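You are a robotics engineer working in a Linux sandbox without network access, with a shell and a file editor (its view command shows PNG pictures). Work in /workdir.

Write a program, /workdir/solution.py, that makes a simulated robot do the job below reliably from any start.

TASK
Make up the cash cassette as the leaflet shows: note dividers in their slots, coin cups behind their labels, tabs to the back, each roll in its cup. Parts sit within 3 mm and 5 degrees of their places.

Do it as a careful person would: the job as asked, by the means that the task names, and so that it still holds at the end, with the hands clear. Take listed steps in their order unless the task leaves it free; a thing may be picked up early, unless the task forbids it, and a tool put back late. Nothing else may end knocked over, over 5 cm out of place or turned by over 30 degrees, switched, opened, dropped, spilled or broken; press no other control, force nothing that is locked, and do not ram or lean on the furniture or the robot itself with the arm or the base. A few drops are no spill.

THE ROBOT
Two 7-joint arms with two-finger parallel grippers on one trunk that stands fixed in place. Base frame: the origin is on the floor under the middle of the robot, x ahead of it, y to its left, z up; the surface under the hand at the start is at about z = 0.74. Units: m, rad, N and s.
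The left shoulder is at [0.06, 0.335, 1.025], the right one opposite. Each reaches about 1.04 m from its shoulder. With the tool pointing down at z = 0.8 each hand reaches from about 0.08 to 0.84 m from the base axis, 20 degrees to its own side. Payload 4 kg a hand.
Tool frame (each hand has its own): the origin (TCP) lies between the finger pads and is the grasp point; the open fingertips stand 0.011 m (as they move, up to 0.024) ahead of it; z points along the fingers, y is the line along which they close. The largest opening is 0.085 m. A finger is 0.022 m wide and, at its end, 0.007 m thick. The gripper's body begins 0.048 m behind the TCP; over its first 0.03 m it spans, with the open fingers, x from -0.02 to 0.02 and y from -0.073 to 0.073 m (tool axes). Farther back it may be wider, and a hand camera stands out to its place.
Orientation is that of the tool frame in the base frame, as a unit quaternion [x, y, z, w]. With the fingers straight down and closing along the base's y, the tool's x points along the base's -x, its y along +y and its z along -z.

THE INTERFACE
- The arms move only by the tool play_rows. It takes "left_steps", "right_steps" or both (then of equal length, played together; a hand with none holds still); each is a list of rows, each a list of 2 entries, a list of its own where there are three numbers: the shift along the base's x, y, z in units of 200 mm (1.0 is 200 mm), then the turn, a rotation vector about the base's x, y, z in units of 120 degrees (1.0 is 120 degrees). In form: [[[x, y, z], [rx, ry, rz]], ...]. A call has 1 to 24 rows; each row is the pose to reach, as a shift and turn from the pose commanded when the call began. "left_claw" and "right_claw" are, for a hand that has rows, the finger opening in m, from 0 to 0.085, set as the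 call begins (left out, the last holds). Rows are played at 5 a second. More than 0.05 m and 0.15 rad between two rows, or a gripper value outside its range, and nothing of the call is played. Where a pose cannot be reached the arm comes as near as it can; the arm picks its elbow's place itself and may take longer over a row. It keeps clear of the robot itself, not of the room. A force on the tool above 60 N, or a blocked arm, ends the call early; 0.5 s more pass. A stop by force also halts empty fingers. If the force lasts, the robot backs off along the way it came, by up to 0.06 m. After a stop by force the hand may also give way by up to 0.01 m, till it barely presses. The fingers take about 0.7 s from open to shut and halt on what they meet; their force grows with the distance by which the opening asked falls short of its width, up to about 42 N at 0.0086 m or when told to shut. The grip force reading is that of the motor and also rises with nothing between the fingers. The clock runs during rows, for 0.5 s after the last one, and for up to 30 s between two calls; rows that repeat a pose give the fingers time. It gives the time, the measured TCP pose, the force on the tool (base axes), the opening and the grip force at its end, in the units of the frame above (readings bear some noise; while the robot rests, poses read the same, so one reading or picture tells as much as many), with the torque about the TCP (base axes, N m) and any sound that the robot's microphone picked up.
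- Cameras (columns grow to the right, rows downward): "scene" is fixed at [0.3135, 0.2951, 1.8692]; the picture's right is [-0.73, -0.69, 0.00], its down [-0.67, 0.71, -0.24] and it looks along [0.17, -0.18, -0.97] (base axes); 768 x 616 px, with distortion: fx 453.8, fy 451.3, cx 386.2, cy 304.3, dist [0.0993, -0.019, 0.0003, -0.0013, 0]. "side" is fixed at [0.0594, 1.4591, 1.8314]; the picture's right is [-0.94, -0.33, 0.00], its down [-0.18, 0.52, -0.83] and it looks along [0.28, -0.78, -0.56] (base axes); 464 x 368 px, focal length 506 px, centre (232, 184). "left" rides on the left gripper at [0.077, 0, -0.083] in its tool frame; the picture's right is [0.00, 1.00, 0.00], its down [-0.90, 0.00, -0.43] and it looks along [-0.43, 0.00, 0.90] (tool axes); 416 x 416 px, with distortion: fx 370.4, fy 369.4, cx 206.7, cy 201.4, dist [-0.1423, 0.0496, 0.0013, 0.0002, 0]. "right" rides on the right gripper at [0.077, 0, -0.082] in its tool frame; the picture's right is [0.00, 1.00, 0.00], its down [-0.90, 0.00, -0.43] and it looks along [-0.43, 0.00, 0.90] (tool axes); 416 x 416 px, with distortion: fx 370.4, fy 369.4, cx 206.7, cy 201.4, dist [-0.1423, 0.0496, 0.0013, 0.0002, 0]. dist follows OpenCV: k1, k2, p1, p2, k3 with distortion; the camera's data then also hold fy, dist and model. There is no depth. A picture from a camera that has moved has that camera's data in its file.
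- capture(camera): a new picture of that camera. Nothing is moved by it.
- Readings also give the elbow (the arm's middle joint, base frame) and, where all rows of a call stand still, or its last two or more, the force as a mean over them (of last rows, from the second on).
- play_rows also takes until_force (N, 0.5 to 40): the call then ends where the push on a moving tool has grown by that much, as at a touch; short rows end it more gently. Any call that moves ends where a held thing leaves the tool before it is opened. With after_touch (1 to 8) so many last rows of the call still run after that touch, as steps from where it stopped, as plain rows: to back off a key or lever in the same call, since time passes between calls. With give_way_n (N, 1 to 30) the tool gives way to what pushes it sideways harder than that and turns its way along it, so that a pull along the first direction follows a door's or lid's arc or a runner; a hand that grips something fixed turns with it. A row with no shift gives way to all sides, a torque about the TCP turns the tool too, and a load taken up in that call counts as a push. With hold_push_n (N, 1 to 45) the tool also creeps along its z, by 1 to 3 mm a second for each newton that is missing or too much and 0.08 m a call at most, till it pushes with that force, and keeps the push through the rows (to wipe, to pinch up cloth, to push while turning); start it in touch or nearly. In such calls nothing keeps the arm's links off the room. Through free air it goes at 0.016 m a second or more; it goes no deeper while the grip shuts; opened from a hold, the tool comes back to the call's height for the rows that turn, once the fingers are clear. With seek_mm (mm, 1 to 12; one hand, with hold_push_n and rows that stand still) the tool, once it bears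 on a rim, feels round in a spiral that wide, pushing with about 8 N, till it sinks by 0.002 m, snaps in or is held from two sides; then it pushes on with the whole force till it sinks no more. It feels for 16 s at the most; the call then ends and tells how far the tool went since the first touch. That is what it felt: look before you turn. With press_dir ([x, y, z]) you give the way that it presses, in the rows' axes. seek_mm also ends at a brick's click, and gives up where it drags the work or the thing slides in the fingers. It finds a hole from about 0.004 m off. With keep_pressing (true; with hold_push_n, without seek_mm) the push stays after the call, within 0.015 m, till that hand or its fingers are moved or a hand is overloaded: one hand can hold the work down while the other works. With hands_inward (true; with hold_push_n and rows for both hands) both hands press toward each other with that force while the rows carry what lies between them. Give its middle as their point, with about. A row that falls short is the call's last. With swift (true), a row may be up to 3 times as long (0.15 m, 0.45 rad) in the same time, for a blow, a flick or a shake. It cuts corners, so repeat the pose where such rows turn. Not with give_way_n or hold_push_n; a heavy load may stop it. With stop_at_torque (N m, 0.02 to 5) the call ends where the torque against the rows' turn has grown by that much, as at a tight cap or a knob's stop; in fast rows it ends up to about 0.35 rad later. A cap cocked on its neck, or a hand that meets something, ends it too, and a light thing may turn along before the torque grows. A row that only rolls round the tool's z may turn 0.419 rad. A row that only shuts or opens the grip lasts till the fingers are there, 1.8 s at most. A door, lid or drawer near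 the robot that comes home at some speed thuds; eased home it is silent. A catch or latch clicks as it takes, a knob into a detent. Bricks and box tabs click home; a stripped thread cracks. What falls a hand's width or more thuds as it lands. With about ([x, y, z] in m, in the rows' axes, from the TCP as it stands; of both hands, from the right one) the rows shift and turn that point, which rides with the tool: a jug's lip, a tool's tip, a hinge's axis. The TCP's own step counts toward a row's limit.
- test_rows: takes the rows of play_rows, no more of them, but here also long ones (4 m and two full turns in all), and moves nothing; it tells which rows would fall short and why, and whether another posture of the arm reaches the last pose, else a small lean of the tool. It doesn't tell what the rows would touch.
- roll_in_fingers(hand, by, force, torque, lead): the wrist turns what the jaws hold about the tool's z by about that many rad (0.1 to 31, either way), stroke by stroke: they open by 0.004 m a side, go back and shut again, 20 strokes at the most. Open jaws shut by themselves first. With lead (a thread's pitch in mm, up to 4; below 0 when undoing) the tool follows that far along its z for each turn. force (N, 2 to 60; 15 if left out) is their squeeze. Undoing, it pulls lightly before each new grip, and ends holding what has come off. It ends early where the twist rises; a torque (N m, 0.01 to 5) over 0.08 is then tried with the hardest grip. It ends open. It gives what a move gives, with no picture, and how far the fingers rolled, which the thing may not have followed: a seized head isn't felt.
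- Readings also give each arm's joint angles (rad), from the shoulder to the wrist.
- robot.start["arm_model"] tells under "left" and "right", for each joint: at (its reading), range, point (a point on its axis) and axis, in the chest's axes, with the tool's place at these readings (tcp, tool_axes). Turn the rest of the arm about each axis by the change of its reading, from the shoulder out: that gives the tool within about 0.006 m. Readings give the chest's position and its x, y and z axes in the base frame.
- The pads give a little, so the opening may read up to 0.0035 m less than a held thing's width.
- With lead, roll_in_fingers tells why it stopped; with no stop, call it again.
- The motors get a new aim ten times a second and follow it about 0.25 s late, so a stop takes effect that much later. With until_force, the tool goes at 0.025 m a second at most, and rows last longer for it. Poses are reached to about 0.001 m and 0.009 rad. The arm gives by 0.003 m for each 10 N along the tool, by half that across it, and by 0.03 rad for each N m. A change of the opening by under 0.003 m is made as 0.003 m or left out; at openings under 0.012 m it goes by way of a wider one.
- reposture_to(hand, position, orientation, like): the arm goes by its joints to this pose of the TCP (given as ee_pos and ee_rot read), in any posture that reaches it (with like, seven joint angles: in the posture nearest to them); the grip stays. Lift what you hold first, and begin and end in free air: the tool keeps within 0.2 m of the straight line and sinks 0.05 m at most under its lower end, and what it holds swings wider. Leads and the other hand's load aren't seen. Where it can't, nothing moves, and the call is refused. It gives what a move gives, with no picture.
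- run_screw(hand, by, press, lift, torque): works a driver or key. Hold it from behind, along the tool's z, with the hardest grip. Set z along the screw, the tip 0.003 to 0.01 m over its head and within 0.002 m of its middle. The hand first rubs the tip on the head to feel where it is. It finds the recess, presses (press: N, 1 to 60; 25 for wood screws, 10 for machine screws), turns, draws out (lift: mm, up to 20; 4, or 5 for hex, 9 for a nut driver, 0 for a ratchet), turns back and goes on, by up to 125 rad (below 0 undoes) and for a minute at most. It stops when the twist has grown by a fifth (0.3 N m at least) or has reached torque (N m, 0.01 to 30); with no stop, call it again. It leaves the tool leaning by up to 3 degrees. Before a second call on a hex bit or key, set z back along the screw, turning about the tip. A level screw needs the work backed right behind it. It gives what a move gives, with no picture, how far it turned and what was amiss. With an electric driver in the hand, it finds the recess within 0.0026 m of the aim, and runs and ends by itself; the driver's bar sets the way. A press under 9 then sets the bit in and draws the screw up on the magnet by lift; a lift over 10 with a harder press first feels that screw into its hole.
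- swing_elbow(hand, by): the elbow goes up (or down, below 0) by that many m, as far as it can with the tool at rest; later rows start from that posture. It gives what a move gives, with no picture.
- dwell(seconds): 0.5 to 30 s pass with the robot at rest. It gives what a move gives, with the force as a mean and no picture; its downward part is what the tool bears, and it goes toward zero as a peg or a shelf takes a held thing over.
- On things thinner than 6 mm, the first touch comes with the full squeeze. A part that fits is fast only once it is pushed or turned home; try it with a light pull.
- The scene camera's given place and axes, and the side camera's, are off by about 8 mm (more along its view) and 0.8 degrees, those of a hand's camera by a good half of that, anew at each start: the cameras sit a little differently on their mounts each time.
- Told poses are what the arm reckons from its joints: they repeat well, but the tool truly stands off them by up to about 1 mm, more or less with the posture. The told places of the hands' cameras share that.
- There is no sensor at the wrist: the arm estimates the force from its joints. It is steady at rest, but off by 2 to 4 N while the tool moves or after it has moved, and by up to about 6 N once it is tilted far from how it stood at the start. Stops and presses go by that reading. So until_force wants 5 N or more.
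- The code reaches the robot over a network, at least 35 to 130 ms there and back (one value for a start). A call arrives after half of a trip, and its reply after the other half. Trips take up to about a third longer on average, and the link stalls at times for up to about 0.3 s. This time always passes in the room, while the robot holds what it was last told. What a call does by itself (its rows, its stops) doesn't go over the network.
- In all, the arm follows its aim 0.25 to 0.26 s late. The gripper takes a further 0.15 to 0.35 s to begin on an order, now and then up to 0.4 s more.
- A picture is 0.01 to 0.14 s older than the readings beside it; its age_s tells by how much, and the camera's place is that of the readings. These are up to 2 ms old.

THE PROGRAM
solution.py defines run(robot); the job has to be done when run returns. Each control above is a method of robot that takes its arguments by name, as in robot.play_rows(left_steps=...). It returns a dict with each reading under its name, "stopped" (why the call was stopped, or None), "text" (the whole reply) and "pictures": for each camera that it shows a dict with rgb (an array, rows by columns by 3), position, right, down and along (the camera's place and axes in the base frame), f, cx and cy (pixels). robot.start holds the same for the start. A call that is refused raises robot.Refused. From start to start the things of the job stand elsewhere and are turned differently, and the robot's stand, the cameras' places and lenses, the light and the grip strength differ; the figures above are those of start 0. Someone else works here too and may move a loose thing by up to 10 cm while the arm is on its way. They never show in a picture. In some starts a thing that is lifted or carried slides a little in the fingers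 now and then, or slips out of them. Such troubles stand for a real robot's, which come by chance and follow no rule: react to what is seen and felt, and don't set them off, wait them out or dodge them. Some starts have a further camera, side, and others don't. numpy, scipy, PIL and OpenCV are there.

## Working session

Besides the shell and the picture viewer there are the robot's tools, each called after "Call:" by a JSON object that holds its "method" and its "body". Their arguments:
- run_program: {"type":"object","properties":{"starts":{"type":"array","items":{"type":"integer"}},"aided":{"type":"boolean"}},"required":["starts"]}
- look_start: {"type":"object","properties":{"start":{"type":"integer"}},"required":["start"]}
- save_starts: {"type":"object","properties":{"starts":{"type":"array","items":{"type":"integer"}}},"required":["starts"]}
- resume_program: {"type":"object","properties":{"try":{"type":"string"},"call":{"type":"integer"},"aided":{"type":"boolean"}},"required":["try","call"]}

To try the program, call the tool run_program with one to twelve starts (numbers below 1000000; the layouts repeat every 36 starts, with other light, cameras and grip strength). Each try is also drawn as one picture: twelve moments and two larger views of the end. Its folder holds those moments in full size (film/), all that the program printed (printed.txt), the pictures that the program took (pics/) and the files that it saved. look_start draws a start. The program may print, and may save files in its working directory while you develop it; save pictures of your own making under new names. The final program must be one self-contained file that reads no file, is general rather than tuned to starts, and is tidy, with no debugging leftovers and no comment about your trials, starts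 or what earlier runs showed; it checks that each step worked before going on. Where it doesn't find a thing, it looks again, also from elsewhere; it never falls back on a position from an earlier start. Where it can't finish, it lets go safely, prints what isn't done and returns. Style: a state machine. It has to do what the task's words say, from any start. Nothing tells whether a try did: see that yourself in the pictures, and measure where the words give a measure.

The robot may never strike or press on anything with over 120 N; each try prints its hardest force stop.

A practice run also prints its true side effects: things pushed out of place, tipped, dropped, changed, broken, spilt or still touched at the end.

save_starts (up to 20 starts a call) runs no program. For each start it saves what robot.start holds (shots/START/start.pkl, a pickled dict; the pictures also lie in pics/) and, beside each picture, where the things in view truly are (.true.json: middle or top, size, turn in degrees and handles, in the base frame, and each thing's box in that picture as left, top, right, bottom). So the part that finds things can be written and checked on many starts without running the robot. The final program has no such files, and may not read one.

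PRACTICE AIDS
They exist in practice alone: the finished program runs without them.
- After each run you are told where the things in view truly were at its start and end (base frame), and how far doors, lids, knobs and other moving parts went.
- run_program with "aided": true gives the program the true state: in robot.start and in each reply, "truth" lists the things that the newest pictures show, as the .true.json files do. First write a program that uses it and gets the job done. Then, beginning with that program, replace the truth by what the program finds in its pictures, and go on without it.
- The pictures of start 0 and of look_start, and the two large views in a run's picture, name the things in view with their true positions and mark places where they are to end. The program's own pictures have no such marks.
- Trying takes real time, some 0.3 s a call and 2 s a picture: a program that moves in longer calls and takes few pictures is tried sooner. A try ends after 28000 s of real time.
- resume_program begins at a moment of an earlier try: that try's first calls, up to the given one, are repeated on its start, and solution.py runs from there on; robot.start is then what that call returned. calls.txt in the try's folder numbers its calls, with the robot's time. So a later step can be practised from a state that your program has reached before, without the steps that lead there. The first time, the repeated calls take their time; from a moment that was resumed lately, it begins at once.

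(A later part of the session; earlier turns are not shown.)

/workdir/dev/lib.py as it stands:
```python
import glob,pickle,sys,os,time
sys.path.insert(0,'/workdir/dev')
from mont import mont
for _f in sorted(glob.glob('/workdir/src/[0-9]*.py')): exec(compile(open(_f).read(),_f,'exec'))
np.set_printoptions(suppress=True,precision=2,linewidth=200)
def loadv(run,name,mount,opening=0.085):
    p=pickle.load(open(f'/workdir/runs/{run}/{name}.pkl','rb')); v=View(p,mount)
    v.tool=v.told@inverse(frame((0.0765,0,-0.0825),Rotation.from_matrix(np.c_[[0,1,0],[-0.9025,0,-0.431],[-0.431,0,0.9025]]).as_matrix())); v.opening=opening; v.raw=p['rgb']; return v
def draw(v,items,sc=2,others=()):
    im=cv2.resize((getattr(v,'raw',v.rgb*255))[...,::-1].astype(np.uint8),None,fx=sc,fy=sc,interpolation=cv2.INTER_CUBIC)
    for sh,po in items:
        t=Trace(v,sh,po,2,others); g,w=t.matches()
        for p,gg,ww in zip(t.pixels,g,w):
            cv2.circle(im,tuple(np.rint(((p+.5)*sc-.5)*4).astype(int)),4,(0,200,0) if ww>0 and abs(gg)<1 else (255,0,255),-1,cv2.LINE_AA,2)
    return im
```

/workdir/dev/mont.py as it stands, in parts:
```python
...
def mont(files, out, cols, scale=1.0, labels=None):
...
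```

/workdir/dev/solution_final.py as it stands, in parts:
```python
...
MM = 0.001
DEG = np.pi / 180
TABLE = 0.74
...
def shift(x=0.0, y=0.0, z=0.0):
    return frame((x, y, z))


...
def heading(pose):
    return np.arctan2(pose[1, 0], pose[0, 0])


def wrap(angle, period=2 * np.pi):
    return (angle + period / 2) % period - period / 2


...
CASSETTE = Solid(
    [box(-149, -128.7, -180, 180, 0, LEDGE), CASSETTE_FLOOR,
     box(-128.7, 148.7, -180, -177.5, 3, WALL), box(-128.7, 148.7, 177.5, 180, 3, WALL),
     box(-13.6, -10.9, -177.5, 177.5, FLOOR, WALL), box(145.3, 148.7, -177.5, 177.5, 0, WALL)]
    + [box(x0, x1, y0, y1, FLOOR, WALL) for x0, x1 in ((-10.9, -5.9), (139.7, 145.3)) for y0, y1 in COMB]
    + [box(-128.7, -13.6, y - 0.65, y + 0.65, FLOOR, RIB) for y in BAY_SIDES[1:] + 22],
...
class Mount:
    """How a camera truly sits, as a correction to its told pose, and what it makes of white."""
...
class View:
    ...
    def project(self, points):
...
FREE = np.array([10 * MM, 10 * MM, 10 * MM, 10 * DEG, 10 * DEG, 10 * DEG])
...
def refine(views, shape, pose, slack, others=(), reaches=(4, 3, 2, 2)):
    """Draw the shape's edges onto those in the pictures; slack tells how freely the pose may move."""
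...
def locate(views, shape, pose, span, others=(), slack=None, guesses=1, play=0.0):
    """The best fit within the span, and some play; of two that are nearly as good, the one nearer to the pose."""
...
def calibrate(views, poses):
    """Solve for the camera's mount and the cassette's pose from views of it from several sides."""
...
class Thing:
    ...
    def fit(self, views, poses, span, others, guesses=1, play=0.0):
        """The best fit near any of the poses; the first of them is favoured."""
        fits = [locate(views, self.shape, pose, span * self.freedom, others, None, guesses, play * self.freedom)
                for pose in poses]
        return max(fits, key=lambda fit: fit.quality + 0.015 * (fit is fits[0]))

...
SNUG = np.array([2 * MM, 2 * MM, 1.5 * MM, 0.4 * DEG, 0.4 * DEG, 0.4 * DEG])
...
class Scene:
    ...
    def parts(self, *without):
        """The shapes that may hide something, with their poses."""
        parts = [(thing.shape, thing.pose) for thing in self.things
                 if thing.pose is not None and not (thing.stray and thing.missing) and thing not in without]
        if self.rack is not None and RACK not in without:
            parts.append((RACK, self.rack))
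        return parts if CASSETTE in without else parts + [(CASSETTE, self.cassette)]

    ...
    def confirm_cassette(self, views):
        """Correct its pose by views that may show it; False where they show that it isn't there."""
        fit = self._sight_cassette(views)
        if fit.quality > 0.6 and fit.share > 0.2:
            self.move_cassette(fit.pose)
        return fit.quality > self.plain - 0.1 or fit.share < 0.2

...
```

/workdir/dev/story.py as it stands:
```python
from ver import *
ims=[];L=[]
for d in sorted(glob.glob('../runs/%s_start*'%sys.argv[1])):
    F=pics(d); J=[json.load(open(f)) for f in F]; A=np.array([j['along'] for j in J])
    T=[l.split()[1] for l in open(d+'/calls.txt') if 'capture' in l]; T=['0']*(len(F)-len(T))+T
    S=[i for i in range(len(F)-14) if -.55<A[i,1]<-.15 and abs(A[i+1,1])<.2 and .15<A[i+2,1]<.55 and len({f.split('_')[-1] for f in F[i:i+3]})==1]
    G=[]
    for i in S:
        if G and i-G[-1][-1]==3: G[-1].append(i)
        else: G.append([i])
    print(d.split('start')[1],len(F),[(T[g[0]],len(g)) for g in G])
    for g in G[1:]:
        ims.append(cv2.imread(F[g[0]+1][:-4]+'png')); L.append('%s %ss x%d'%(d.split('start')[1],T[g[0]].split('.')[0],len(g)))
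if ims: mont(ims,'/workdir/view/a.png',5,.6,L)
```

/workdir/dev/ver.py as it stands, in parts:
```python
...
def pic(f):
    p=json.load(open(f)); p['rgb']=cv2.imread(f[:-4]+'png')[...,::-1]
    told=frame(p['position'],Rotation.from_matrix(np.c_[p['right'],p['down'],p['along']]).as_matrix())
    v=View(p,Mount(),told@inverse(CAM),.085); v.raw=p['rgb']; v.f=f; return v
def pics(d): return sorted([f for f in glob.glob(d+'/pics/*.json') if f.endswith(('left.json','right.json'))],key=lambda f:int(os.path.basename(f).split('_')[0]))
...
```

Call:
{"method": "run_program", "body": {"starts": [192,193,194,195,196,197,198,199,200,201,202,203], "aided": false}}

```text
start 192: the program ran to its end; ended at 1065 s after 500 calls; force stops 0; side effects: none; picture: runs/047_start192/film.png
truly, at the start (base frame, m): note divider middle [0.765, -0.223, 0.769], turned -97.0 degrees; note divider middle [0.796, -0.227, 0.769], turned -97.0 degrees; note divider middle [0.828, -0.231, 0.769], turned -97.0 degrees; one cent cup middle [0.652, 0.4, 0.767], turned -99.0 degrees; two cent cup middle [0.486, 0.588, 0.767], turned -120.0 degrees; five cent cup middle [0.512, 0.472, 0.767], turned -99.0 degrees; ten cent cup middle [0.493, 0.337, 0.767], turned -81.0 degrees; twenty cent cup middle [0.71, 0.475, 0.767], turned -83.0 degrees; fifty cent cup middle [0.646, 0.575, 0.767], turned -109.0 degrees; one euro cup middle [0.485, 0.402, 0.767], turned -89.0 degrees; two euro cup middle [0.665, 0.333, 0.767], turned -94.0 degrees; one cent roll middle [0.462, -0.292, 0.758], turned -86.0 degrees; two cent roll middle [0.578, -0.332, 0.76], turned -86.0 degrees; five cent roll middle [0.566, -0.183, 0.761], turned -86.0 degrees; ten cent roll middle [0.458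, -0.241, 0.76], turned -86.0 degrees; twenty cent roll middle [0.574, -0.282, 0.761], turned -86.0 degrees
truly, at the end (base frame, m): note divider middle [0.647, 0.012, 0.771], turned 180.0 degrees; note divider middle [0.647, 0.1, 0.771], turned -180.0 degrees; note divider middle [0.646, 0.188, 0.771], turned -180.0 degrees; one cent cup middle [0.508, 0.254, 0.774], turned -90.0 degrees; two cent cup middle [0.508, 0.21, 0.774], turned -90.0 degrees; five cent cup middle [0.508, 0.166, 0.774], turned -90.0 degrees; ten cent cup middle [0.508, 0.122, 0.774], turned -90.0 degrees; twenty cent cup middle [0.507, 0.078, 0.774], turned -90.0 degrees; fifty cent cup middle [0.508, 0.034, 0.774], turned -90.0 degrees; one euro cup middle [0.509, -0.01, 0.774], turned -90.0 degrees; two euro cup middle [0.508, -0.054, 0.774], turned -90.0 degrees; one cent roll middle [0.508, 0.254, 0.759], turned 87.0 degrees; two cent roll middle [0.509, 0.211, 0.761], turned -91.0 degrees; five cent roll middle [0.508, 0.166, 0.762], turned -89.0 degrees; ten cent roll middle [0.508, 0.122, 0.761], turned -90.0 degrees; twenty cent roll middle [0.507, 0.078, 0.762], turned -90.0 degrees
The cassette is made up.

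start 193: the program ran to its end; ended at 1122 s after 515 calls; force stops 0; side effects: none; picture: runs/047_start193/film.png
truly, at the start (base frame, m): note divider middle [0.785, -0.287, 0.769], turned -113.0 degrees; note divider middle [0.814, -0.3, 0.769], turned -113.0 degrees; note divider middle [0.844, -0.313, 0.769], turned -113.0 degrees; one cent cup middle [0.683, 0.307, 0.767], turned -87.0 degrees; two cent cup middle [0.519, 0.435, 0.767], turned -90.0 degrees; five cent cup middle [0.542, 0.362, 0.767], turned -89.0 degrees; ten cent cup middle [0.547, 0.236, 0.767], turned -85.0 degrees; twenty cent cup middle [0.68, 0.372, 0.767], turned -87.0 degrees; fifty cent cup middle [0.668, 0.452, 0.767], turned -106.0 degrees; one euro cup middle [0.527, 0.301, 0.767], turned -91.0 degrees; two euro cup middle [0.739, 0.231, 0.767], turned -88.0 degrees; one cent roll middle [0.526, -0.333, 0.758], turned -88.0 degrees; two cent roll middle [0.639, -0.378, 0.76], turned -88.0 degrees; five cent roll middle [0.635, -0.228, 0.761], turned -88.0 degrees; ten cent roll middle [0.524, -0.281, 0.76], turned -88.0 degrees; twenty cent roll middle [0.638, -0.328, 0.761], turned -88.0 degrees
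truly, at the end (base frame, m): note divider middle [0.696, -0.088, 0.771], turned 180.0 degrees; note divider middle [0.697, 0.0, 0.771], turned -180.0 degrees; note divider middle [0.697, 0.088, 0.771], turned -180.0 degrees; one cent cup middle [0.558, 0.154, 0.774], turned -90.0 degrees; two cent cup middle [0.558, 0.11, 0.774], turned -90.0 degrees; five cent cup middle [0.558, 0.066, 0.774], turned -90.0 degrees; ten cent cup middle [0.558, 0.022, 0.774], turned -90.0 degrees; twenty cent cup middle [0.558, -0.023, 0.774], turned -90.0 degrees; fifty cent cup middle [0.559, -0.066, 0.774], turned -90.0 degrees; one euro cup middle [0.559, -0.11, 0.774], turned -90.0 degrees; two euro cup middle [0.558, -0.154, 0.774], turned -90.0 degrees; one cent roll middle [0.557, 0.152, 0.759], turned -89.0 degrees; two cent roll middle [0.558, 0.109, 0.761], turned -90.0 degrees; five cent roll middle [0.559, 0.066, 0.762], turned -89.0 degrees; ten cent roll middle [0.557, 0.022, 0.761], turned -90.0 degrees; twenty cent roll middle [0.558, -0.023, 0.762], turned -90.0 degrees
The cassette is made up.

start 194: the program ran to its end; ended at 1108 s after 528 calls; force stops 0; side effects: none; picture: runs/047_start194/film.png
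truly, at the start (base frame, m): note divider middle [0.696, -0.327, 0.769], turned -59.0 degrees; note divider middle [0.723, -0.31, 0.769], turned -59.0 degrees; note divider middle [0.751, -0.294, 0.769], turned -59.0 degrees; one cent cup middle [0.589, 0.298, 0.767], turned -90.0 degrees; two cent cup middle [0.412, 0.461, 0.767], turned -73.0 degrees; five cent cup middle [0.438, 0.374, 0.767], turned -86.0 degrees; ten cent cup middle [0.42, 0.235, 0.767], turned -88.0 degrees; twenty cent cup middle [0.615, 0.373, 0.767], turned -82.0 degrees; fifty cent cup middle [0.602, 0.478, 0.767], turned 63.0 degrees; one euro cup middle [0.421, 0.31, 0.767], turned -89.0 degrees; two euro cup middle [0.57, 0.223, 0.767], turned -90.0 degrees; one cent roll middle [0.415, -0.354, 0.758], turned -90.0 degrees; two cent roll middle [0.527, -0.402, 0.76], turned -90.0 degrees; five cent roll middle [0.526, -0.252, 0.761], turned -90.0 degrees; ten cent roll middle [0.415, -0.303, 0.76], turned -90.0 degrees; twenty cent roll middle [0.527, -0.352, 0.761], turned -90.0 degrees
truly, at the end (base frame, m): note divider middle [0.596, -0.088, 0.771], turned 0.0 degrees; note divider middle [0.596, 0.0, 0.771], turned 0.0 degrees; note divider middle [0.597, 0.088, 0.771], turned 0.0 degrees; one cent cup middle [0.458, 0.154, 0.774], turned -90.0 degrees; two cent cup middle [0.458, 0.11, 0.774], turned -90.0 degrees; five cent cup middle [0.458, 0.066, 0.774], turned -90.0 degrees; ten cent cup middle [0.458, 0.022, 0.774], turned -90.0 degrees; twenty cent cup middle [0.458, -0.022, 0.774], turned -90.0 degrees; fifty cent cup middle [0.459, -0.066, 0.774], turned -90.0 degrees; one euro cup middle [0.457, -0.11, 0.774], turned -90.0 degrees; two euro cup middle [0.458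, -0.154, 0.774], turned -90.0 degrees; one cent roll middle [0.457, 0.154, 0.759], turned -90.0 degrees; two cent roll middle [0.458, 0.11, 0.761], turned -90.0 degrees; five cent roll middle [0.458, 0.065, 0.762], turned -88.0 degrees; ten cent roll middle [0.459, 0.023, 0.761], turned -90.0 degrees; twenty cent roll middle [0.458, -0.022, 0.762], turned -90.0 degrees
The cassette is made up.

start 195: the program ran to its end; ended at 1048 s after 483 calls; force stops 0; side effects: none; picture: runs/047_start195/film.png
truly, at the start (base frame, m): note divider middle [0.712, -0.312, 0.769], turned -91.0 degrees; note divider middle [0.744, -0.313, 0.769], turned -91.0 degrees; note divider middle [0.776, -0.314, 0.769], turned -91.0 degrees; one cent cup middle [0.63, 0.307, 0.767], turned -97.0 degrees; two cent cup middle [0.467, 0.45, 0.767], turned -70.0 degrees; five cent cup middle [0.469, 0.367, 0.767], turned -86.0 degrees; ten cent cup middle [0.501, 0.228, 0.767], turned -90.0 degrees; twenty cent cup middle [0.63, 0.372, 0.767], turned -87.0 degrees; fifty cent cup middle [0.61, 0.45, 0.767], turned -67.0 degrees; one euro cup middle [0.467, 0.294, 0.767], turned -84.0 degrees; two euro cup middle [0.668, 0.235, 0.767], turned -98.0 degrees; one cent roll middle [0.467, -0.38, 0.758], turned -98.0 degrees; two cent roll middle [0.571, -0.444, 0.76], turned -98.0 degrees; five cent roll middle [0.592, -0.296, 0.761], turned -98.0 degrees; ten cent roll middle [0.474, -0.329, 0.76], turned -98.0 degrees; twenty cent roll middle [0.578, -0.395, 0.761], turned -98.0 degrees
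truly, at the end (base frame, m): note divider middle [0.647, -0.088, 0.771], turned -180.0 degrees; note divider middle [0.647, 0.0, 0.771], turned -180.0 degrees; note divider middle [0.646, 0.088, 0.771], turned -180.0 degrees; one cent cup middle [0.508, 0.154, 0.774], turned -90.0 degrees; two cent cup middle [0.508, 0.111, 0.774], turned -90.0 degrees; five cent cup middle [0.507, 0.066, 0.774], turned -90.0 degrees; ten cent cup middle [0.508, 0.022, 0.774], turned -90.0 degrees; twenty cent cup middle [0.508, -0.022, 0.774], turned -90.0 degrees; fifty cent cup middle [0.508, -0.066, 0.774], turned -90.0 degrees; one euro cup middle [0.508, -0.11, 0.774], turned -90.0 degrees; two euro cup middle [0.508, -0.154, 0.774], turned -90.0 degrees; one cent roll middle [0.508, 0.154, 0.759], turned -89.0 degrees; two cent roll middle [0.509, 0.11, 0.761], turned -90.0 degrees; five cent roll middle [0.507, 0.067, 0.762], turned -91.0 degrees; ten cent roll middle [0.509, 0.022, 0.761], turned -90.0 degrees; twenty cent roll middle [0.508, -0.021, 0.762], turned -91.0 degrees
The cassette is made up.

start 196: the program ran to its end; ended at 1010 s after 484 calls; force stops 0; side effects: none; picture: runs/047_start196/film.png
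truly, at the start (base frame, m): note divider middle [0.71, -0.291, 0.769], turned -113.0 degrees; note divider middle [0.74, -0.303, 0.769], turned -113.0 degrees; note divider middle [0.769, -0.316, 0.769], turned -113.0 degrees; one cent cup middle [0.621, 0.299, 0.767], turned -81.0 degrees; two cent cup middle [0.463, 0.455, 0.767], turned -67.0 degrees; five cent cup middle [0.479, 0.373, 0.767], turned -88.0 degrees; ten cent cup middle [0.475, 0.238, 0.767], turned -94.0 degrees; twenty cent cup middle [0.718, 0.371, 0.767], turned -91.0 degrees; fifty cent cup middle [0.675, 0.463, 0.767], turned 91.0 degrees; one euro cup middle [0.485, 0.302, 0.767], turned -89.0 degrees; two euro cup middle [0.63, 0.232, 0.767], turned -93.0 degrees; one cent roll middle [0.473, -0.349, 0.758], turned -93.0 degrees; two cent roll middle [0.583, -0.403, 0.76], turned -93.0 degrees; five cent roll middle [0.59, -0.254, 0.761], turned -93.0 degrees; ten cent roll middle [0.476, -0.298, 0.76], turned -93.0 degrees; twenty cent roll middle [0.585, -0.354, 0.761], turned -93.0 degrees
truly, at the end (base frame, m): note divider middle [0.646, -0.088, 0.771], turned 180.0 degrees; note divider middle [0.646, 0.0, 0.771], turned -180.0 degrees; note divider middle [0.647, 0.088, 0.771], turned 180.0 degrees; one cent cup middle [0.508, 0.154, 0.774], turned -90.0 degrees; two cent cup middle [0.508, 0.11, 0.774], turned -90.0 degrees; five cent cup middle [0.508, 0.066, 0.774], turned -90.0 degrees; ten cent cup middle [0.507, 0.022, 0.774], turned -90.0 degrees; twenty cent cup middle [0.508, -0.022, 0.774], turned -90.0 degrees; fifty cent cup middle [0.508, -0.066, 0.774], turned -90.0 degrees; one euro cup middle [0.509, -0.11, 0.774], turned -90.0 degrees; two euro cup middle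 [0.508, -0.154, 0.774], turned -90.0 degrees; one cent roll middle [0.508, 0.154, 0.759], turned -90.0 degrees; two cent roll middle [0.508, 0.108, 0.761], turned -90.0 degrees; five cent roll middle [0.508, 0.065, 0.762], turned -89.0 degrees; ten cent roll middle [0.508, 0.022, 0.761], turned -90.0 degrees; twenty cent roll middle [0.508, -0.023, 0.762], turned -90.0 degrees
The cassette is made up.

start 197: the program ran to its end; ended at 1031 s after 482 calls; force stops 0; side effects: none; picture: runs/047_start197/film.png
truly, at the start (base frame, m): note divider middle [0.81, -0.293, 0.769], turned -115.0 degrees; note divider middle [0.839, -0.306, 0.769], turned -115.0 degrees; note divider middle [0.868, -0.32, 0.769], turned -115.0 degrees; one cent cup middle [0.718, 0.293, 0.767], turned -91.0 degrees; two cent cup middle [0.559, 0.463, 0.767], turned -106.0 degrees; five cent cup middle [0.589, 0.386, 0.767], turned -88.0 degrees; ten cent cup middle [0.56, 0.233, 0.767], turned -98.0 degrees; twenty cent cup middle [0.802, 0.358, 0.767], turned -90.0 degrees; fifty cent cup middle [0.708, 0.487, 0.767], turned -66.0 degrees; one euro cup middle [0.579, 0.306, 0.767], turned -89.0 degrees; two euro cup middle [0.744, 0.231, 0.767], turned -89.0 degrees; one cent roll middle [0.563, -0.375, 0.758], turned -85.0 degrees; two cent roll middle [0.678, -0.413, 0.76], turned -85.0 degrees; five cent roll middle [0.665, -0.265, 0.761], turned -85.0 degrees; ten cent roll middle [0.558, -0.324, 0.76], turned -85.0 degrees; twenty cent roll middle [0.674, -0.364, 0.761], turned -85.0 degrees
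truly, at the end (base frame, m): note divider middle [0.747, -0.088, 0.771], turned -180.0 degrees; note divider middle [0.746, 0.0, 0.771], turned -180.0 degrees; note divider middle [0.747, 0.088, 0.771], turned -180.0 degrees; one cent cup middle [0.608, 0.154, 0.774], turned -90.0 degrees; two cent cup middle [0.608, 0.11, 0.774], turned -90.0 degrees; five cent cup middle [0.608, 0.066, 0.774], turned -90.0 degrees; ten cent cup middle [0.608, 0.022, 0.774], turned -90.0 degrees; twenty cent cup middle [0.608, -0.022, 0.774], turned -90.0 degrees; fifty cent cup middle [0.609, -0.066, 0.774], turned -90.0 degrees; one euro cup middle [0.608, -0.11, 0.774], turned -90.0 degrees; two euro cup middle [0.608, -0.154, 0.774], turned -91.0 degrees; one cent roll middle [0.607, 0.154, 0.759], turned -90.0 degrees; two cent roll middle [0.606, 0.111, 0.761], turned -90.0 degrees; five cent roll middle [0.608, 0.066, 0.762], turned -91.0 degrees; ten cent roll middle [0.607, 0.022, 0.761], turned -90.0 degrees; twenty cent roll middle [0.608, -0.022, 0.762], turned -89.0 degrees
The cassette is made up.

start 198: the program ran to its end; ended at 1072 s after 502 calls; force stops 0; side effects: none; picture: runs/047_start198/film.png
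truly, at the start (base frame, m): note divider middle [0.737, -0.188, 0.769], turned -116.0 degrees; note divider middle [0.766, -0.202, 0.769], turned -116.0 degrees; note divider middle [0.795, -0.216, 0.769], turned -116.0 degrees; one cent cup middle [0.626, 0.409, 0.767], turned -88.0 degrees; two cent cup middle [0.484, 0.551, 0.767], turned -74.0 degrees; five cent cup middle [0.483, 0.477, 0.767], turned -90.0 degrees; ten cent cup middle [0.458, 0.33, 0.767], turned -96.0 degrees; twenty cent cup middle [0.643, 0.476, 0.767], turned -82.0 degrees; fifty cent cup middle [0.684, 0.582, 0.767], turned -56.0 degrees; one euro cup middle [0.468, 0.418, 0.767], turned -92.0 degrees; two euro cup middle [0.688, 0.338, 0.767], turned -78.0 degrees; one cent roll middle [0.473, -0.26, 0.758], turned -84.0 degrees; two cent roll middle [0.59, -0.296, 0.76], turned -84.0 degrees; five cent roll middle [0.575, -0.148, 0.761], turned -84.0 degrees; ten cent roll middle [0.468, -0.208, 0.76], turned -84.0 degrees; twenty cent roll middle [0.585, -0.247, 0.761], turned -84.0 degrees
truly, at the end (base frame, m): note divider middle [0.646, 0.012, 0.771], turned -180.0 degrees; note divider middle [0.646, 0.1, 0.771], turned -180.0 degrees; note divider middle [0.646, 0.188, 0.771], turned -180.0 degrees; one cent cup middle [0.508, 0.254, 0.774], turned -90.0 degrees; two cent cup middle [0.508, 0.21, 0.774], turned -90.0 degrees; five cent cup middle [0.507, 0.166, 0.774], turned -90.0 degrees; ten cent cup middle [0.508, 0.122, 0.774], turned -90.0 degrees; twenty cent cup middle [0.508, 0.078, 0.774], turned -90.0 degrees; fifty cent cup middle [0.508, 0.034, 0.774], turned -90.0 degrees; one euro cup middle [0.507, -0.01, 0.774], turned -90.0 degrees; two euro cup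 middle [0.508, -0.054, 0.774], turned -90.0 degrees; one cent roll middle [0.508, 0.253, 0.759], turned 89.0 degrees; two cent roll middle [0.508, 0.211, 0.761], turned -90.0 degrees; five cent roll middle [0.507, 0.165, 0.762], turned -90.0 degrees; ten cent roll middle [0.508, 0.121, 0.761], turned -89.0 degrees; twenty cent roll middle [0.508, 0.077, 0.762], turned -90.0 degrees
The cassette is made up.

start 199: the program ran to its end; ended at 1045 s after 496 calls; force stops 0; side effects: none; picture: runs/047_start199/film.png
truly, at the start (base frame, m): note divider middle [0.711, -0.405, 0.769], turned -113.0 degrees; note divider middle [0.74, -0.417, 0.769], turned -113.0 degrees; note divider middle [0.77, -0.43, 0.769], turned -113.0 degrees; one cent cup middle [0.616, 0.202, 0.767], turned -86.0 degrees; two cent cup middle [0.464, 0.357, 0.767], turned -91.0 degrees; five cent cup middle [0.47, 0.28, 0.767], turned -104.0 degrees; ten cent cup middle [0.482, 0.134, 0.767], turned -87.0 degrees; twenty cent cup middle [0.63, 0.272, 0.767], turned -87.0 degrees; fifty cent cup middle [0.678, 0.346, 0.767], turned -101.0 degrees; one euro cup middle [0.486, 0.203, 0.767], turned -94.0 degrees; two euro cup middle [0.643, 0.134, 0.767], turned -95.0 degrees; one cent roll middle [0.463, -0.485, 0.758], turned -93.0 degrees; two cent roll middle [0.572, -0.539, 0.76], turned -93.0 degrees; five cent roll middle [0.58, -0.39, 0.761], turned -93.0 degrees; ten cent roll middle [0.466, -0.434, 0.76], turned -93.0 degrees; twenty cent roll middle [0.575, -0.49, 0.761], turned -93.0 degrees
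truly, at the end (base frame, m): note divider middle [0.647, -0.187, 0.771], turned -180.0 degrees; note divider middle [0.646, -0.1, 0.771], turned -180.0 degrees; note divider middle [0.646, -0.011, 0.771], turned -180.0 degrees; one cent cup middle [0.508, 0.054, 0.774], turned -90.0 degrees; two cent cup middle [0.508, 0.01, 0.774], turned -90.0 degrees; five cent cup middle [0.507, -0.034, 0.774], turned -90.0 degrees; ten cent cup middle [0.508, -0.078, 0.774], turned -90.0 degrees; twenty cent cup middle [0.508, -0.122, 0.774], turned -90.0 degrees; fifty cent cup middle [0.508, -0.166, 0.774], turned -90.0 degrees; one euro cup middle [0.508, -0.21, 0.774], turned -90.0 degrees; two euro cup middle [0.508, -0.254, 0.774], turned -90.0 degrees; one cent roll middle [0.508, 0.054, 0.759], turned -90.0 degrees; two cent roll middle [0.509, 0.011, 0.761], turned -90.0 degrees; five cent roll middle [0.508, -0.035, 0.762], turned -90.0 degrees; ten cent roll middle [0.508, -0.079, 0.761], turned -90.0 degrees; twenty cent roll middle [0.508, -0.121, 0.762], turned -90.0 degrees
The cassette is made up.

start 200: the program ran to its end; ended at 1118 s after 513 calls; force stops 0; side effects: none; picture: runs/047_start200/film.png
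truly, at the start (base frame, m): note divider middle [0.756, -0.272, 0.769], turned -76.0 degrees; note divider middle [0.787, -0.264, 0.769], turned -76.0 degrees; note divider middle [0.818, -0.256, 0.769], turned -76.0 degrees; one cent cup middle [0.701, 0.357, 0.767], turned -92.0 degrees; two cent cup middle [0.475, 0.538, 0.767], turned -106.0 degrees; five cent cup middle [0.491, 0.439, 0.767], turned -99.0 degrees; ten cent cup middle [0.493, 0.281, 0.767], turned -90.0 degrees; twenty cent cup middle [0.645, 0.421, 0.767], turned -89.0 degrees; fifty cent cup middle [0.677, 0.506, 0.767], turned -96.0 degrees; one euro cup middle [0.562, 0.355, 0.767], turned -90.0 degrees; two euro cup middle [0.629, 0.284, 0.767], turned -97.0 degrees; one cent roll middle [0.475, -0.3, 0.758], turned -94.0 degrees; two cent roll middle [0.583, -0.357, 0.76], turned -94.0 degrees; five cent roll middle [0.594, -0.208, 0.761], turned -94.0 degrees; ten cent roll middle [0.479, -0.249, 0.76], turned -94.0 degrees; twenty cent roll middle [0.587, -0.307, 0.761], turned -94.0 degrees
truly, at the end (base frame, m): note divider middle [0.646, -0.038, 0.771], turned -180.0 degrees; note divider middle [0.646, 0.05, 0.771], turned 0.0 degrees; note divider middle [0.646, 0.138, 0.771], turned 0.0 degrees; one cent cup middle [0.508, 0.204, 0.774], turned -90.0 degrees; two cent cup middle [0.508, 0.161, 0.774], turned -90.0 degrees; five cent cup middle [0.508, 0.116, 0.774], turned -91.0 degrees; ten cent cup middle [0.508, 0.072, 0.774], turned -90.0 degrees; twenty cent cup middle [0.507, 0.028, 0.774], turned -90.0 degrees; fifty cent cup middle [0.508, -0.016, 0.774], turned -90.0 degrees; one euro cup middle [0.507, -0.059, 0.774], turned -90.0 degrees; two euro cup middle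 [0.508, -0.104, 0.774], turned -90.0 degrees; one cent roll middle [0.506, 0.205, 0.759], turned -92.0 degrees; two cent roll middle [0.508, 0.16, 0.76], turned -90.0 degrees; five cent roll middle [0.508, 0.117, 0.762], turned -90.0 degrees; ten cent roll middle [0.508, 0.074, 0.761], turned -90.0 degrees; twenty cent roll middle [0.507, 0.029, 0.762], turned -90.0 degrees
The cassette is made up.

start 201: the program ran to its end; ended at 1093 s after 514 calls; force stops 0; side effects: none; picture: runs/047_start201/film.png
truly, at the start (base frame, m): note divider middle [0.69, -0.427, 0.769], turned -68.0 degrees; note divider middle [0.72, -0.415, 0.769], turned -68.0 degrees; note divider middle [0.749, -0.403, 0.769], turned -68.0 degrees; one cent cup middle [0.666, 0.244, 0.767], turned -93.0 degrees; two cent cup middle [0.488, 0.433, 0.767], turned -122.0 degrees; five cent cup middle [0.479, 0.341, 0.767], turned 92.0 degrees; ten cent cup middle [0.454, 0.181, 0.767], turned -96.0 degrees; twenty cent cup middle [0.646, 0.324, 0.767], turned -88.0 degrees; fifty cent cup middle [0.655, 0.436, 0.767], turned -97.0 degrees; one euro cup middle [0.463, 0.282, 0.767], turned -90.0 degrees; two euro cup middle [0.644, 0.177, 0.767], turned -89.0 degrees; one cent roll middle [0.462, -0.415, 0.758], turned -85.0 degrees; two cent roll middle [0.578, -0.453, 0.76], turned -85.0 degrees; five cent roll middle [0.564, -0.304, 0.761], turned -85.0 degrees; ten cent roll middle [0.457, -0.363, 0.76], turned -85.0 degrees; twenty cent roll middle [0.573, -0.403, 0.761], turned -85.0 degrees
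truly, at the end (base frame, m): note divider middle [0.647, -0.138, 0.771], turned 0.0 degrees; note divider middle [0.646, -0.049, 0.771], turned 0.0 degrees; note divider middle [0.646, 0.038, 0.771], turned 0.0 degrees; one cent cup middle [0.508, 0.104, 0.774], turned -90.0 degrees; two cent cup middle [0.508, 0.06, 0.774], turned -90.0 degrees; five cent cup middle [0.508, 0.016, 0.774], turned -90.0 degrees; ten cent cup middle [0.508, -0.028, 0.774], turned -90.0 degrees; twenty cent cup middle [0.508, -0.072, 0.774], turned -90.0 degrees; fifty cent cup middle [0.509, -0.116, 0.774], turned -90.0 degrees; one euro cup middle [0.508, -0.16, 0.774], turned -90.0 degrees; two euro cup middle [0.508, -0.204, 0.774], turned -90.0 degrees; one cent roll middle [0.509, 0.104, 0.759], turned -91.0 degrees; two cent roll middle [0.508, 0.06, 0.761], turned -90.0 degrees; five cent roll middle [0.508, 0.017, 0.762], turned -89.0 degrees; ten cent roll middle [0.508, -0.029, 0.761], turned -90.0 degrees; twenty cent roll middle [0.508, -0.072, 0.762], turned -90.0 degrees
The cassette is made up.

start 202: the program ran to its end; ended at 1120 s after 520 calls; force stops 0; side effects: none; picture: runs/047_start202/film.png
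truly, at the start (base frame, m): note divider middle [0.883, -0.264, 0.769], turned -90.0 degrees; note divider middle [0.915, -0.264, 0.769], turned -90.0 degrees; note divider middle [0.947, -0.264, 0.769], turned -90.0 degrees; one cent cup middle [0.768, 0.351, 0.767], turned -96.0 degrees; two cent cup middle [0.557, 0.511, 0.767], turned -96.0 degrees; five cent cup middle [0.596, 0.436, 0.767], turned -84.0 degrees; ten cent cup middle [0.571, 0.282, 0.767], turned -103.0 degrees; twenty cent cup middle [0.794, 0.421, 0.767], turned -89.0 degrees; fifty cent cup middle [0.689, 0.535, 0.767], turned -118.0 degrees; one euro cup middle [0.578, 0.371, 0.767], turned -89.0 degrees; two euro cup middle [0.719, 0.282, 0.767], turned -97.0 degrees; one cent roll middle [0.577, -0.327, 0.758], turned -82.0 degrees; two cent roll middle [0.694, -0.36, 0.76], turned -82.0 degrees; five cent roll middle [0.675, -0.212, 0.761], turned -82.0 degrees; ten cent roll middle [0.57, -0.276, 0.76], turned -82.0 degrees; twenty cent roll middle [0.688, -0.311, 0.761], turned -82.0 degrees
truly, at the end (base frame, m): note divider middle [0.747, -0.037, 0.771], turned -180.0 degrees; note divider middle [0.747, 0.05, 0.771], turned -180.0 degrees; note divider middle [0.746, 0.138, 0.771], turned -180.0 degrees; one cent cup middle [0.608, 0.204, 0.774], turned -90.0 degrees; two cent cup middle [0.608, 0.16, 0.774], turned -90.0 degrees; five cent cup middle [0.608, 0.116, 0.774], turned -90.0 degrees; ten cent cup middle [0.608, 0.072, 0.774], turned -90.0 degrees; twenty cent cup middle [0.608, 0.028, 0.774], turned -90.0 degrees; fifty cent cup middle [0.608, -0.015, 0.774], turned -90.0 degrees; one euro cup middle [0.608, -0.06, 0.774], turned -90.0 degrees; two euro cup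 middle [0.608, -0.104, 0.774], turned -90.0 degrees; one cent roll middle [0.608, 0.204, 0.759], turned -87.0 degrees; two cent roll middle [0.608, 0.16, 0.761], turned -88.0 degrees; five cent roll middle [0.609, 0.117, 0.762], turned -90.0 degrees; ten cent roll middle [0.608, 0.073, 0.761], turned -90.0 degrees; twenty cent roll middle [0.608, 0.028, 0.762], turned -90.0 degrees
The cassette is made up.

start 203: the program ran to its end; ended at 1093 s after 511 calls; force stops 0; side effects: none; picture: runs/047_start203/film.png
truly, at the start (base frame, m): note divider middle [0.821, -0.348, 0.769], turned -79.0 degrees; note divider middle [0.852, -0.341, 0.769], turned -79.0 degrees; note divider middle [0.883, -0.335, 0.769], turned -79.0 degrees; one cent cup middle [0.728, 0.298, 0.767], turned -86.0 degrees; two cent cup middle [0.585, 0.474, 0.767], turned 62.0 degrees; five cent cup middle [0.596, 0.364, 0.767], turned -88.0 degrees; ten cent cup middle [0.593, 0.24, 0.767], turned -87.0 degrees; twenty cent cup middle [0.836, 0.373, 0.767], turned -91.0 degrees; fifty cent cup middle [0.729, 0.46, 0.767], turned -78.0 degrees; one euro cup middle [0.585, 0.302, 0.767], turned -89.0 degrees; two euro cup middle [0.73, 0.232, 0.767], turned -93.0 degrees; one cent roll middle [0.563, -0.372, 0.758], turned -88.0 degrees; two cent roll middle [0.677, -0.417, 0.76], turned -88.0 degrees; five cent roll middle [0.671, -0.267, 0.761], turned -88.0 degrees; ten cent roll middle [0.561, -0.321, 0.76], turned -88.0 degrees; twenty cent roll middle [0.675, -0.367, 0.761], turned -88.0 degrees
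truly, at the end (base frame, m): note divider middle [0.746, -0.087, 0.771], turned 0.0 degrees; note divider middle [0.747, 0.001, 0.771], turned 0.0 degrees; note divider middle [0.746, 0.089, 0.771], turned 0.0 degrees; one cent cup middle [0.608, 0.154, 0.774], turned -90.0 degrees; two cent cup middle [0.608, 0.111, 0.774], turned -90.0 degrees; five cent cup middle [0.608, 0.066, 0.774], turned -90.0 degrees; ten cent cup middle [0.608, 0.022, 0.774], turned -90.0 degrees; twenty cent cup middle [0.608, -0.021, 0.774], turned -90.0 degrees; fifty cent cup middle [0.608, -0.066, 0.774], turned -90.0 degrees; one euro cup middle [0.609, -0.11, 0.774], turned -90.0 degrees; two euro cup middle [0.608, -0.154, 0.774], turned -90.0 degrees; one cent roll middle [0.608, 0.155, 0.759], turned -90.0 degrees; two cent roll middle [0.607, 0.111, 0.761], turned -89.0 degrees; five cent roll middle [0.608, 0.066, 0.762], turned -89.0 degrees; ten cent roll middle [0.609, 0.023, 0.761], turned -91.0 degrees; twenty cent roll middle [0.608, -0.023, 0.762], turned -90.0 degrees
The cassette is made up.
```

```bash
cd /workdir/dev; export OMP_NUM_THREADS=1; grep -n "def calibrate" -A32 ../solution.py | head -50; sed -n '/^class View/,/def project/p' ../solution.py | head -50; sed -n '/def confirm_cassette/,/def seek_cassette/p' ../solution.py | head -12; sed -n '/def _sight_cassette/,+3p' ../solution.py
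```

```text
600:def calibrate(views, poses):
601-    """Solve for the camera's mount and the cassette's pose from views of it from several sides."""
602-    mount, first = views[0].mount, poses[0]
603-    values = np.r_[untwist(mount.error), first[:2, 3], heading(first)]
604-
605-    def place(values):
606-        return shift(*values[6:8], TABLE) @ turn(z=values[8])
607-
608-    def misses(values):
609-        mount.error = twist(values[:6])
610-        rows = [values[:6] / [0.004, 0.004, 0.006, 0.008, 0.008, 0.008]]
611-        for trace, (gaps, weights) in found:
612-            pixels = trace.view.project(carry(place(values), trace.edges.points))
613-            rows.append((((pixels - trace.pixels) * trace.normals).sum(1) - gaps) * weights)
614-        return np.concatenate(rows)
615-
616-    traces = [Trace(view, CASSETTE, pose, 2) for view, pose in zip(views, poses)]
617-    found = [(trace, trace.matches()) for trace in traces]
618-    values = least_squares(misses, values, loss="soft_l1", x_scale=0.01).x
619-    mount.error = twist(values[:6])
620-    return place(values)
621-
622-
623-@dataclass(frozen=True)
624-class Colour:
625-    """Ranges of hue (degrees), saturation and brightness."""
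626-    hue: tuple = (0, 360)
627-    vivid: tuple = (0.33, 1.0)
628-    shade: tuple = (0.15, 2.0)
629-
630-    def washed_out(self):
631-        return Colour((self.hue[0] - 10, self.hue[1] + 28), (self.vivid[0] / 2, self.vivid[1]),
632-                      (self.shade[0] * 0.75, self.shade[1]))
--
2004:    def calibrate_camera(self, arm):
2005-        """Find the cassette, and by views of it how the hand's camera sits; gives its pose and its labels."""
2006-        for x, y in CASSETTE_SPOTS:
2007-            self.travel(arm, arm.viewpoint(np.array([x, y, TABLE + 0.02]), 0.46, attitude(0, PLUMB)), claw=WIDE)
2008-            views = [arm.look()]
2009-            cassette = find_cassette(views[0])
2010-            if cassette is None:
2011-                continue
2012-            cassette = on_table(cassette)
2013-            for x, y, distance, spin, pitch in CALIBRATION_VIEWS:
2014-                spot = carry(cassette, (x, y * arm.side, 0.02))
2015-                self.travel(arm, arm.viewpoint(spot, distance, attitude(spin * DEG * arm.side, pitch * DEG)))
2016-                views.append(arm.look())
2017-            span = np.array([20 * MM, 20 * MM, 10 * MM, 0, 0, 1.5 * DEG])
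2018-            fits = [locate([view], CASSETTE, cassette, span, slack=FREE) for view in views]
2019-            for _ in range(2):
class View:
    def __init__(self, picture, mount, tool, opening):
        self.told = frame(picture["position"], Rotation.from_matrix(
            np.c_[picture["right"], picture["down"], picture["along"]]).as_matrix())
        self.mount, self.covers, self.tints = mount, [], {}
        self.cover(finger_boxes(opening), tool)
        self.focal = np.array([picture["f"], picture.get("fy", picture["f"])])
        self.centre = np.array([picture["cx"], picture["cy"]])
        self.lens = np.asarray(picture.get("dist", np.zeros(5)))
        self.rgb = cv2.GaussianBlur(np.asarray(picture["rgb"], np.float32) / 255, (0, 0), 0.7)
        self.size = np.array(self.rgb.shape[1::-1])

    @property
    def pose(self):
        return self.told @ self.mount.error

    def cover(self, boxes, pose):
        """Note a part of the robot that stands in the picture."""
        self.covers.append((boxes, inverse(self.told) @ pose))

    def project(self, points):
    def confirm_cassette(self, views):
        """Correct its pose by views that may show it; False where they show that it isn't there."""
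        fit = self._sight_cassette(views)
        if fit.quality > 0.6 and fit.share > 0.2:
            self.move_cassette(fit.pose)
        return fit.quality > self.plain - 0.1 or fit.share < 0.2

    def seek_cassette(self, views):
    def _sight_cassette(self, views, span=NUDGE):
        return locate(views, CASSETTE, on_table(self.cassette), span, self.parts(CASSETTE), SNUG, 2)

    def move_cassette(self, pose):
```

```bash
cd /workdir/dev; export OMP_NUM_THREADS=1; cat > ver2.py <<'E'
from ver import *
def mount_of(F,hand,cas):
    H=[f for f in F[2:] if f.endswith(hand+'.json')]; m=Mount()
    V=[pic(f) for f in H[:6]]
    for v in V: v.mount=m
    span=np.array([.02,.02,.01,0,0,1.5*DEG]); fits=[locate([v],CASSETTE,cas,span,slack=FREE) for v in V]
    for _ in range(2):
        c=calibrate(V,[f.pose for f in fits]); fits=[refine([v],CASSETTE,c,FREE) for v in V]
    return m,c,refine(V,CASSETTE,c,SNUG/10).quality
def job(a):
    d,x,y=a; F=pics(d); m,cas,qc=mount_of(F,'right',shift(x+.021,y-.154,TABLE))
    sc=Scene(cas,range(8))
    for t in sc.things: t.pose,t.missing,t.seated=t.seat,False,True
    V=[pic(f) for f in F[-12:] if f.endswith('right.json')]
    for v in V: v.mount=m
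    V=V[-3:]; sc.confirm_cassette(V); out=[]; worst=[0,0]
    for t in sc.things[-4:]:
        f=t.fit(V,[t.seat],t.play,sc.parts(t),2,SNUG/2); o=(f.pose-t.seat)[:3,3]/MM; a=wrap(heading(f.pose)/DEG,180)
        out.append('%4.1f %4.1f %2.0f° q%.2f'%(o[0],o[1],a,f.quality)); worst=np.maximum(worst,[np.linalg.norm(o),abs(a)])
    c=sc.things[-2].seat[:3,3]; v=V[1]
    g=np.array([[c+(x,y,.01) for y in np.arange(.078,-.078,-.00065)] for x in np.arange(.07,-.085,-.00065)])
    return d.split('start')[1],' | '.join(out)+'  worst %.1f mm %.0f°'%tuple(worst),cv2.remap(np.ascontiguousarray(v.raw[...,::-1]),v.project(g).astype(np.float32),None,cv2.INTER_CUBIC)
if __name__=='__main__':
    P=[tuple(float(s)/1000 for s in a.split(',')) for a in sys.argv[2:]]
    with Pool(2) as W: O=W.map(job,[(d,*p) for d,p in zip(sorted(glob.glob('../runs/%s_start*'%sys.argv[1])),P)])
    print('    20 ct | 50 ct | 1 euro | 2 euro')
    for n,o,_ in O: print(n,o)
    mont([o[2] for o in O],'/workdir/view/b.png',4,1,[o[0] for o in O])
E
python3 ver2.py 046 508,154 608,154 458,104 558,104 508,254 458,154 508,204 508,154 458,204 608,254 508,204 558,104
python3 ver2.py 047 508,254 558,154 458,154 508,154 508,154 608,154 508,254 508,54 508,204 508,104 608,204 608,154
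python3 story.py 047
```

```text
    20 ct | 50 ct | 1 euro | 2 euro
180  3.1 -0.6  3° q0.71 |  0.8  0.7  1° q0.58 |  9.7 -0.9  3° q0.49 |  8.5  1.3 -1° q0.52  worst 9.8 mm 3°
181  7.9  0.7 -1° q0.68 |  1.9  0.2 -2° q0.47 |  0.8 -2.2  3° q0.44 | 20.1 -4.6 -1° q0.61  worst 20.7 mm 3°
182 10.0  2.4 -1° q0.90 |  0.9  0.2  2° q0.67 |  3.0  1.6 -1° q0.56 |  4.6 -0.6  0° q0.54  worst 10.3 mm 2°
183  3.5  0.1  2° q0.90 |  2.3  0.7  0° q0.66 |  2.2  0.6 -0° q0.48 |  5.8  0.9 -1° q0.50  worst 5.9 mm 2°
184 -1.5  0.4  0° q0.70 |  3.6  1.2  0° q0.59 |  4.1 -0.9  1° q0.49 |  2.8 -1.0  0° q0.48  worst 4.2 mm 1°
185  3.8 -0.7  1° q0.89 |  0.6  0.1  2° q0.69 |  5.8 -0.8  1° q0.52 |  7.3 -0.7  2° q0.55  worst 7.4 mm 2°
186  1.0  0.1  1° q0.76 | -0.1  1.2 -0° q0.54 | -6.1  4.5 -1° q0.48 |  9.5  0.1 -1° q0.46  worst 9.5 mm 1°
187  7.2  0.1  2° q0.64 |  4.0 -0.8  1° q0.62 | -4.5  0.2  2° q0.40 | 12.1 -1.0  0° q0.43  worst 12.1 mm 2°
188  8.1 -1.1  0° q0.91 |  2.2  0.3 -0° q0.61 |  9.8  1.6 -2° q0.51 | 13.1  0.3 -0° q0.49  worst 13.1 mm 2°
189  1.9  0.5 -2° q0.72 |  4.2 -0.3 -2° q0.76 |  2.8  1.1 -3° q0.57 |  3.6  1.3 -3° q0.54  worst 4.2 mm 3°
190  5.0  2.5 -1° q0.82 | -0.6  1.8  0° q0.55 | 10.2 -1.1  3° q0.43 | 13.5 -0.1  1° q0.53  worst 13.5 mm 3°
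191  3.7 -0.1  4° q0.66 |  4.7 -0.0  3° q0.67 |  5.1 -0.2  3° q0.45 |  7.0 -1.0  0° q0.51  worst 7.1 mm 4°
    20 ct | 50 ct | 1 euro | 2 euro
192  2.9 -0.6  0° q0.57 |  1.0  0.3 -1° q0.50 |  1.0  0.4  0° q0.39 | 14.8  2.9 -0° q0.49  worst 15.1 mm 1°
193  0.7  0.1 -3° q0.64 |  3.1 -0.3 -1° q0.67 |  0.5  1.5 -1° q0.47 |  4.9 -1.1 -2° q0.55  worst 5.1 mm 3°
194  6.9  1.0  1° q0.89 |  3.1 -0.0  1° q0.72 | -0.6  1.0 -0° q0.46 |  2.4  0.4 -0° q0.57  worst 7.1 mm 1°
195  7.9  1.6 -1° q0.67 |  6.3  0.6 -0° q0.65 |  8.7 -0.3  1° q0.47 | 10.5 -1.0 -0° q0.51  worst 10.6 mm 1°
196  5.9 -0.0  1° q0.91 |  3.3  0.3  0° q0.70 | 11.7 -0.8  1° q0.46 |  9.8 -0.1  2° q0.52  worst 11.7 mm 2°
197  0.9  1.0 -2° q0.75 |  4.7  1.0 -2° q0.72 |  3.0  1.0 -2° q0.44 |  1.9  1.3 -3° q0.53  worst 4.9 mm 3°
198 -1.2  0.1 -0° q0.68 |  5.1 -0.3  2° q0.64 |  3.9 -0.1 -0° q0.42 |  3.4  1.6 -2° q0.49  worst 5.3 mm 2°
199  4.0  1.1  1° q0.87 |  1.2  1.6  1° q0.67 |  5.9 -0.5  2° q0.48 |  5.2  0.5 -1° q0.44  worst 6.0 mm 2°
200 -2.3  0.4  0° q0.67 |  3.7 -0.1  0° q0.74 |  0.4  0.9 -1° q0.47 |  2.6 -0.6 -0° q0.43  worst 3.8 mm 1°
201  9.6  0.4  0° q0.92 |  2.0 -0.1  2° q0.72 |  8.9 -0.2  3° q0.51 |  8.7 -1.0  1° q0.56  worst 9.6 mm 3°
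202  9.0  1.6 -3° q0.67 |  3.6  1.0 -2° q0.56 | 10.7 -0.4  0° q0.44 | 12.0 -0.9 -2° q0.50  worst 12.1 mm 3°
203  0.8 -0.2 -2° q0.75 |  4.6  0.8 -3° q0.70 | -1.2  0.9 -2° q0.45 |  4.4  0.8 -3° q0.47  worst 4.8 mm 3°
192 188 [('29.0', 1)]
193 196 [('30.4', 1), ('816.4', 1)]
194 201 [('28.4', 1), ('631.7', 1), ('700.6', 4)]
195 184 [('29.2', 1), ('170.4', 1)]
196 184 [('28.8', 1)]
197 183 [('30.5', 1)]
198 192 [('29.3', 1), ('235.7', 1)]
199 190 [('28.8', 1), ('788.4', 1)]
200 191 [('29.2', 1), ('830.9', 1)]
201 195 [('29.0', 1), ('187.5', 1), ('264.1', 1)]
202 195 [('29.9', 1)]
203 192 [('29.2', 1), ('827.4', 1)]
```

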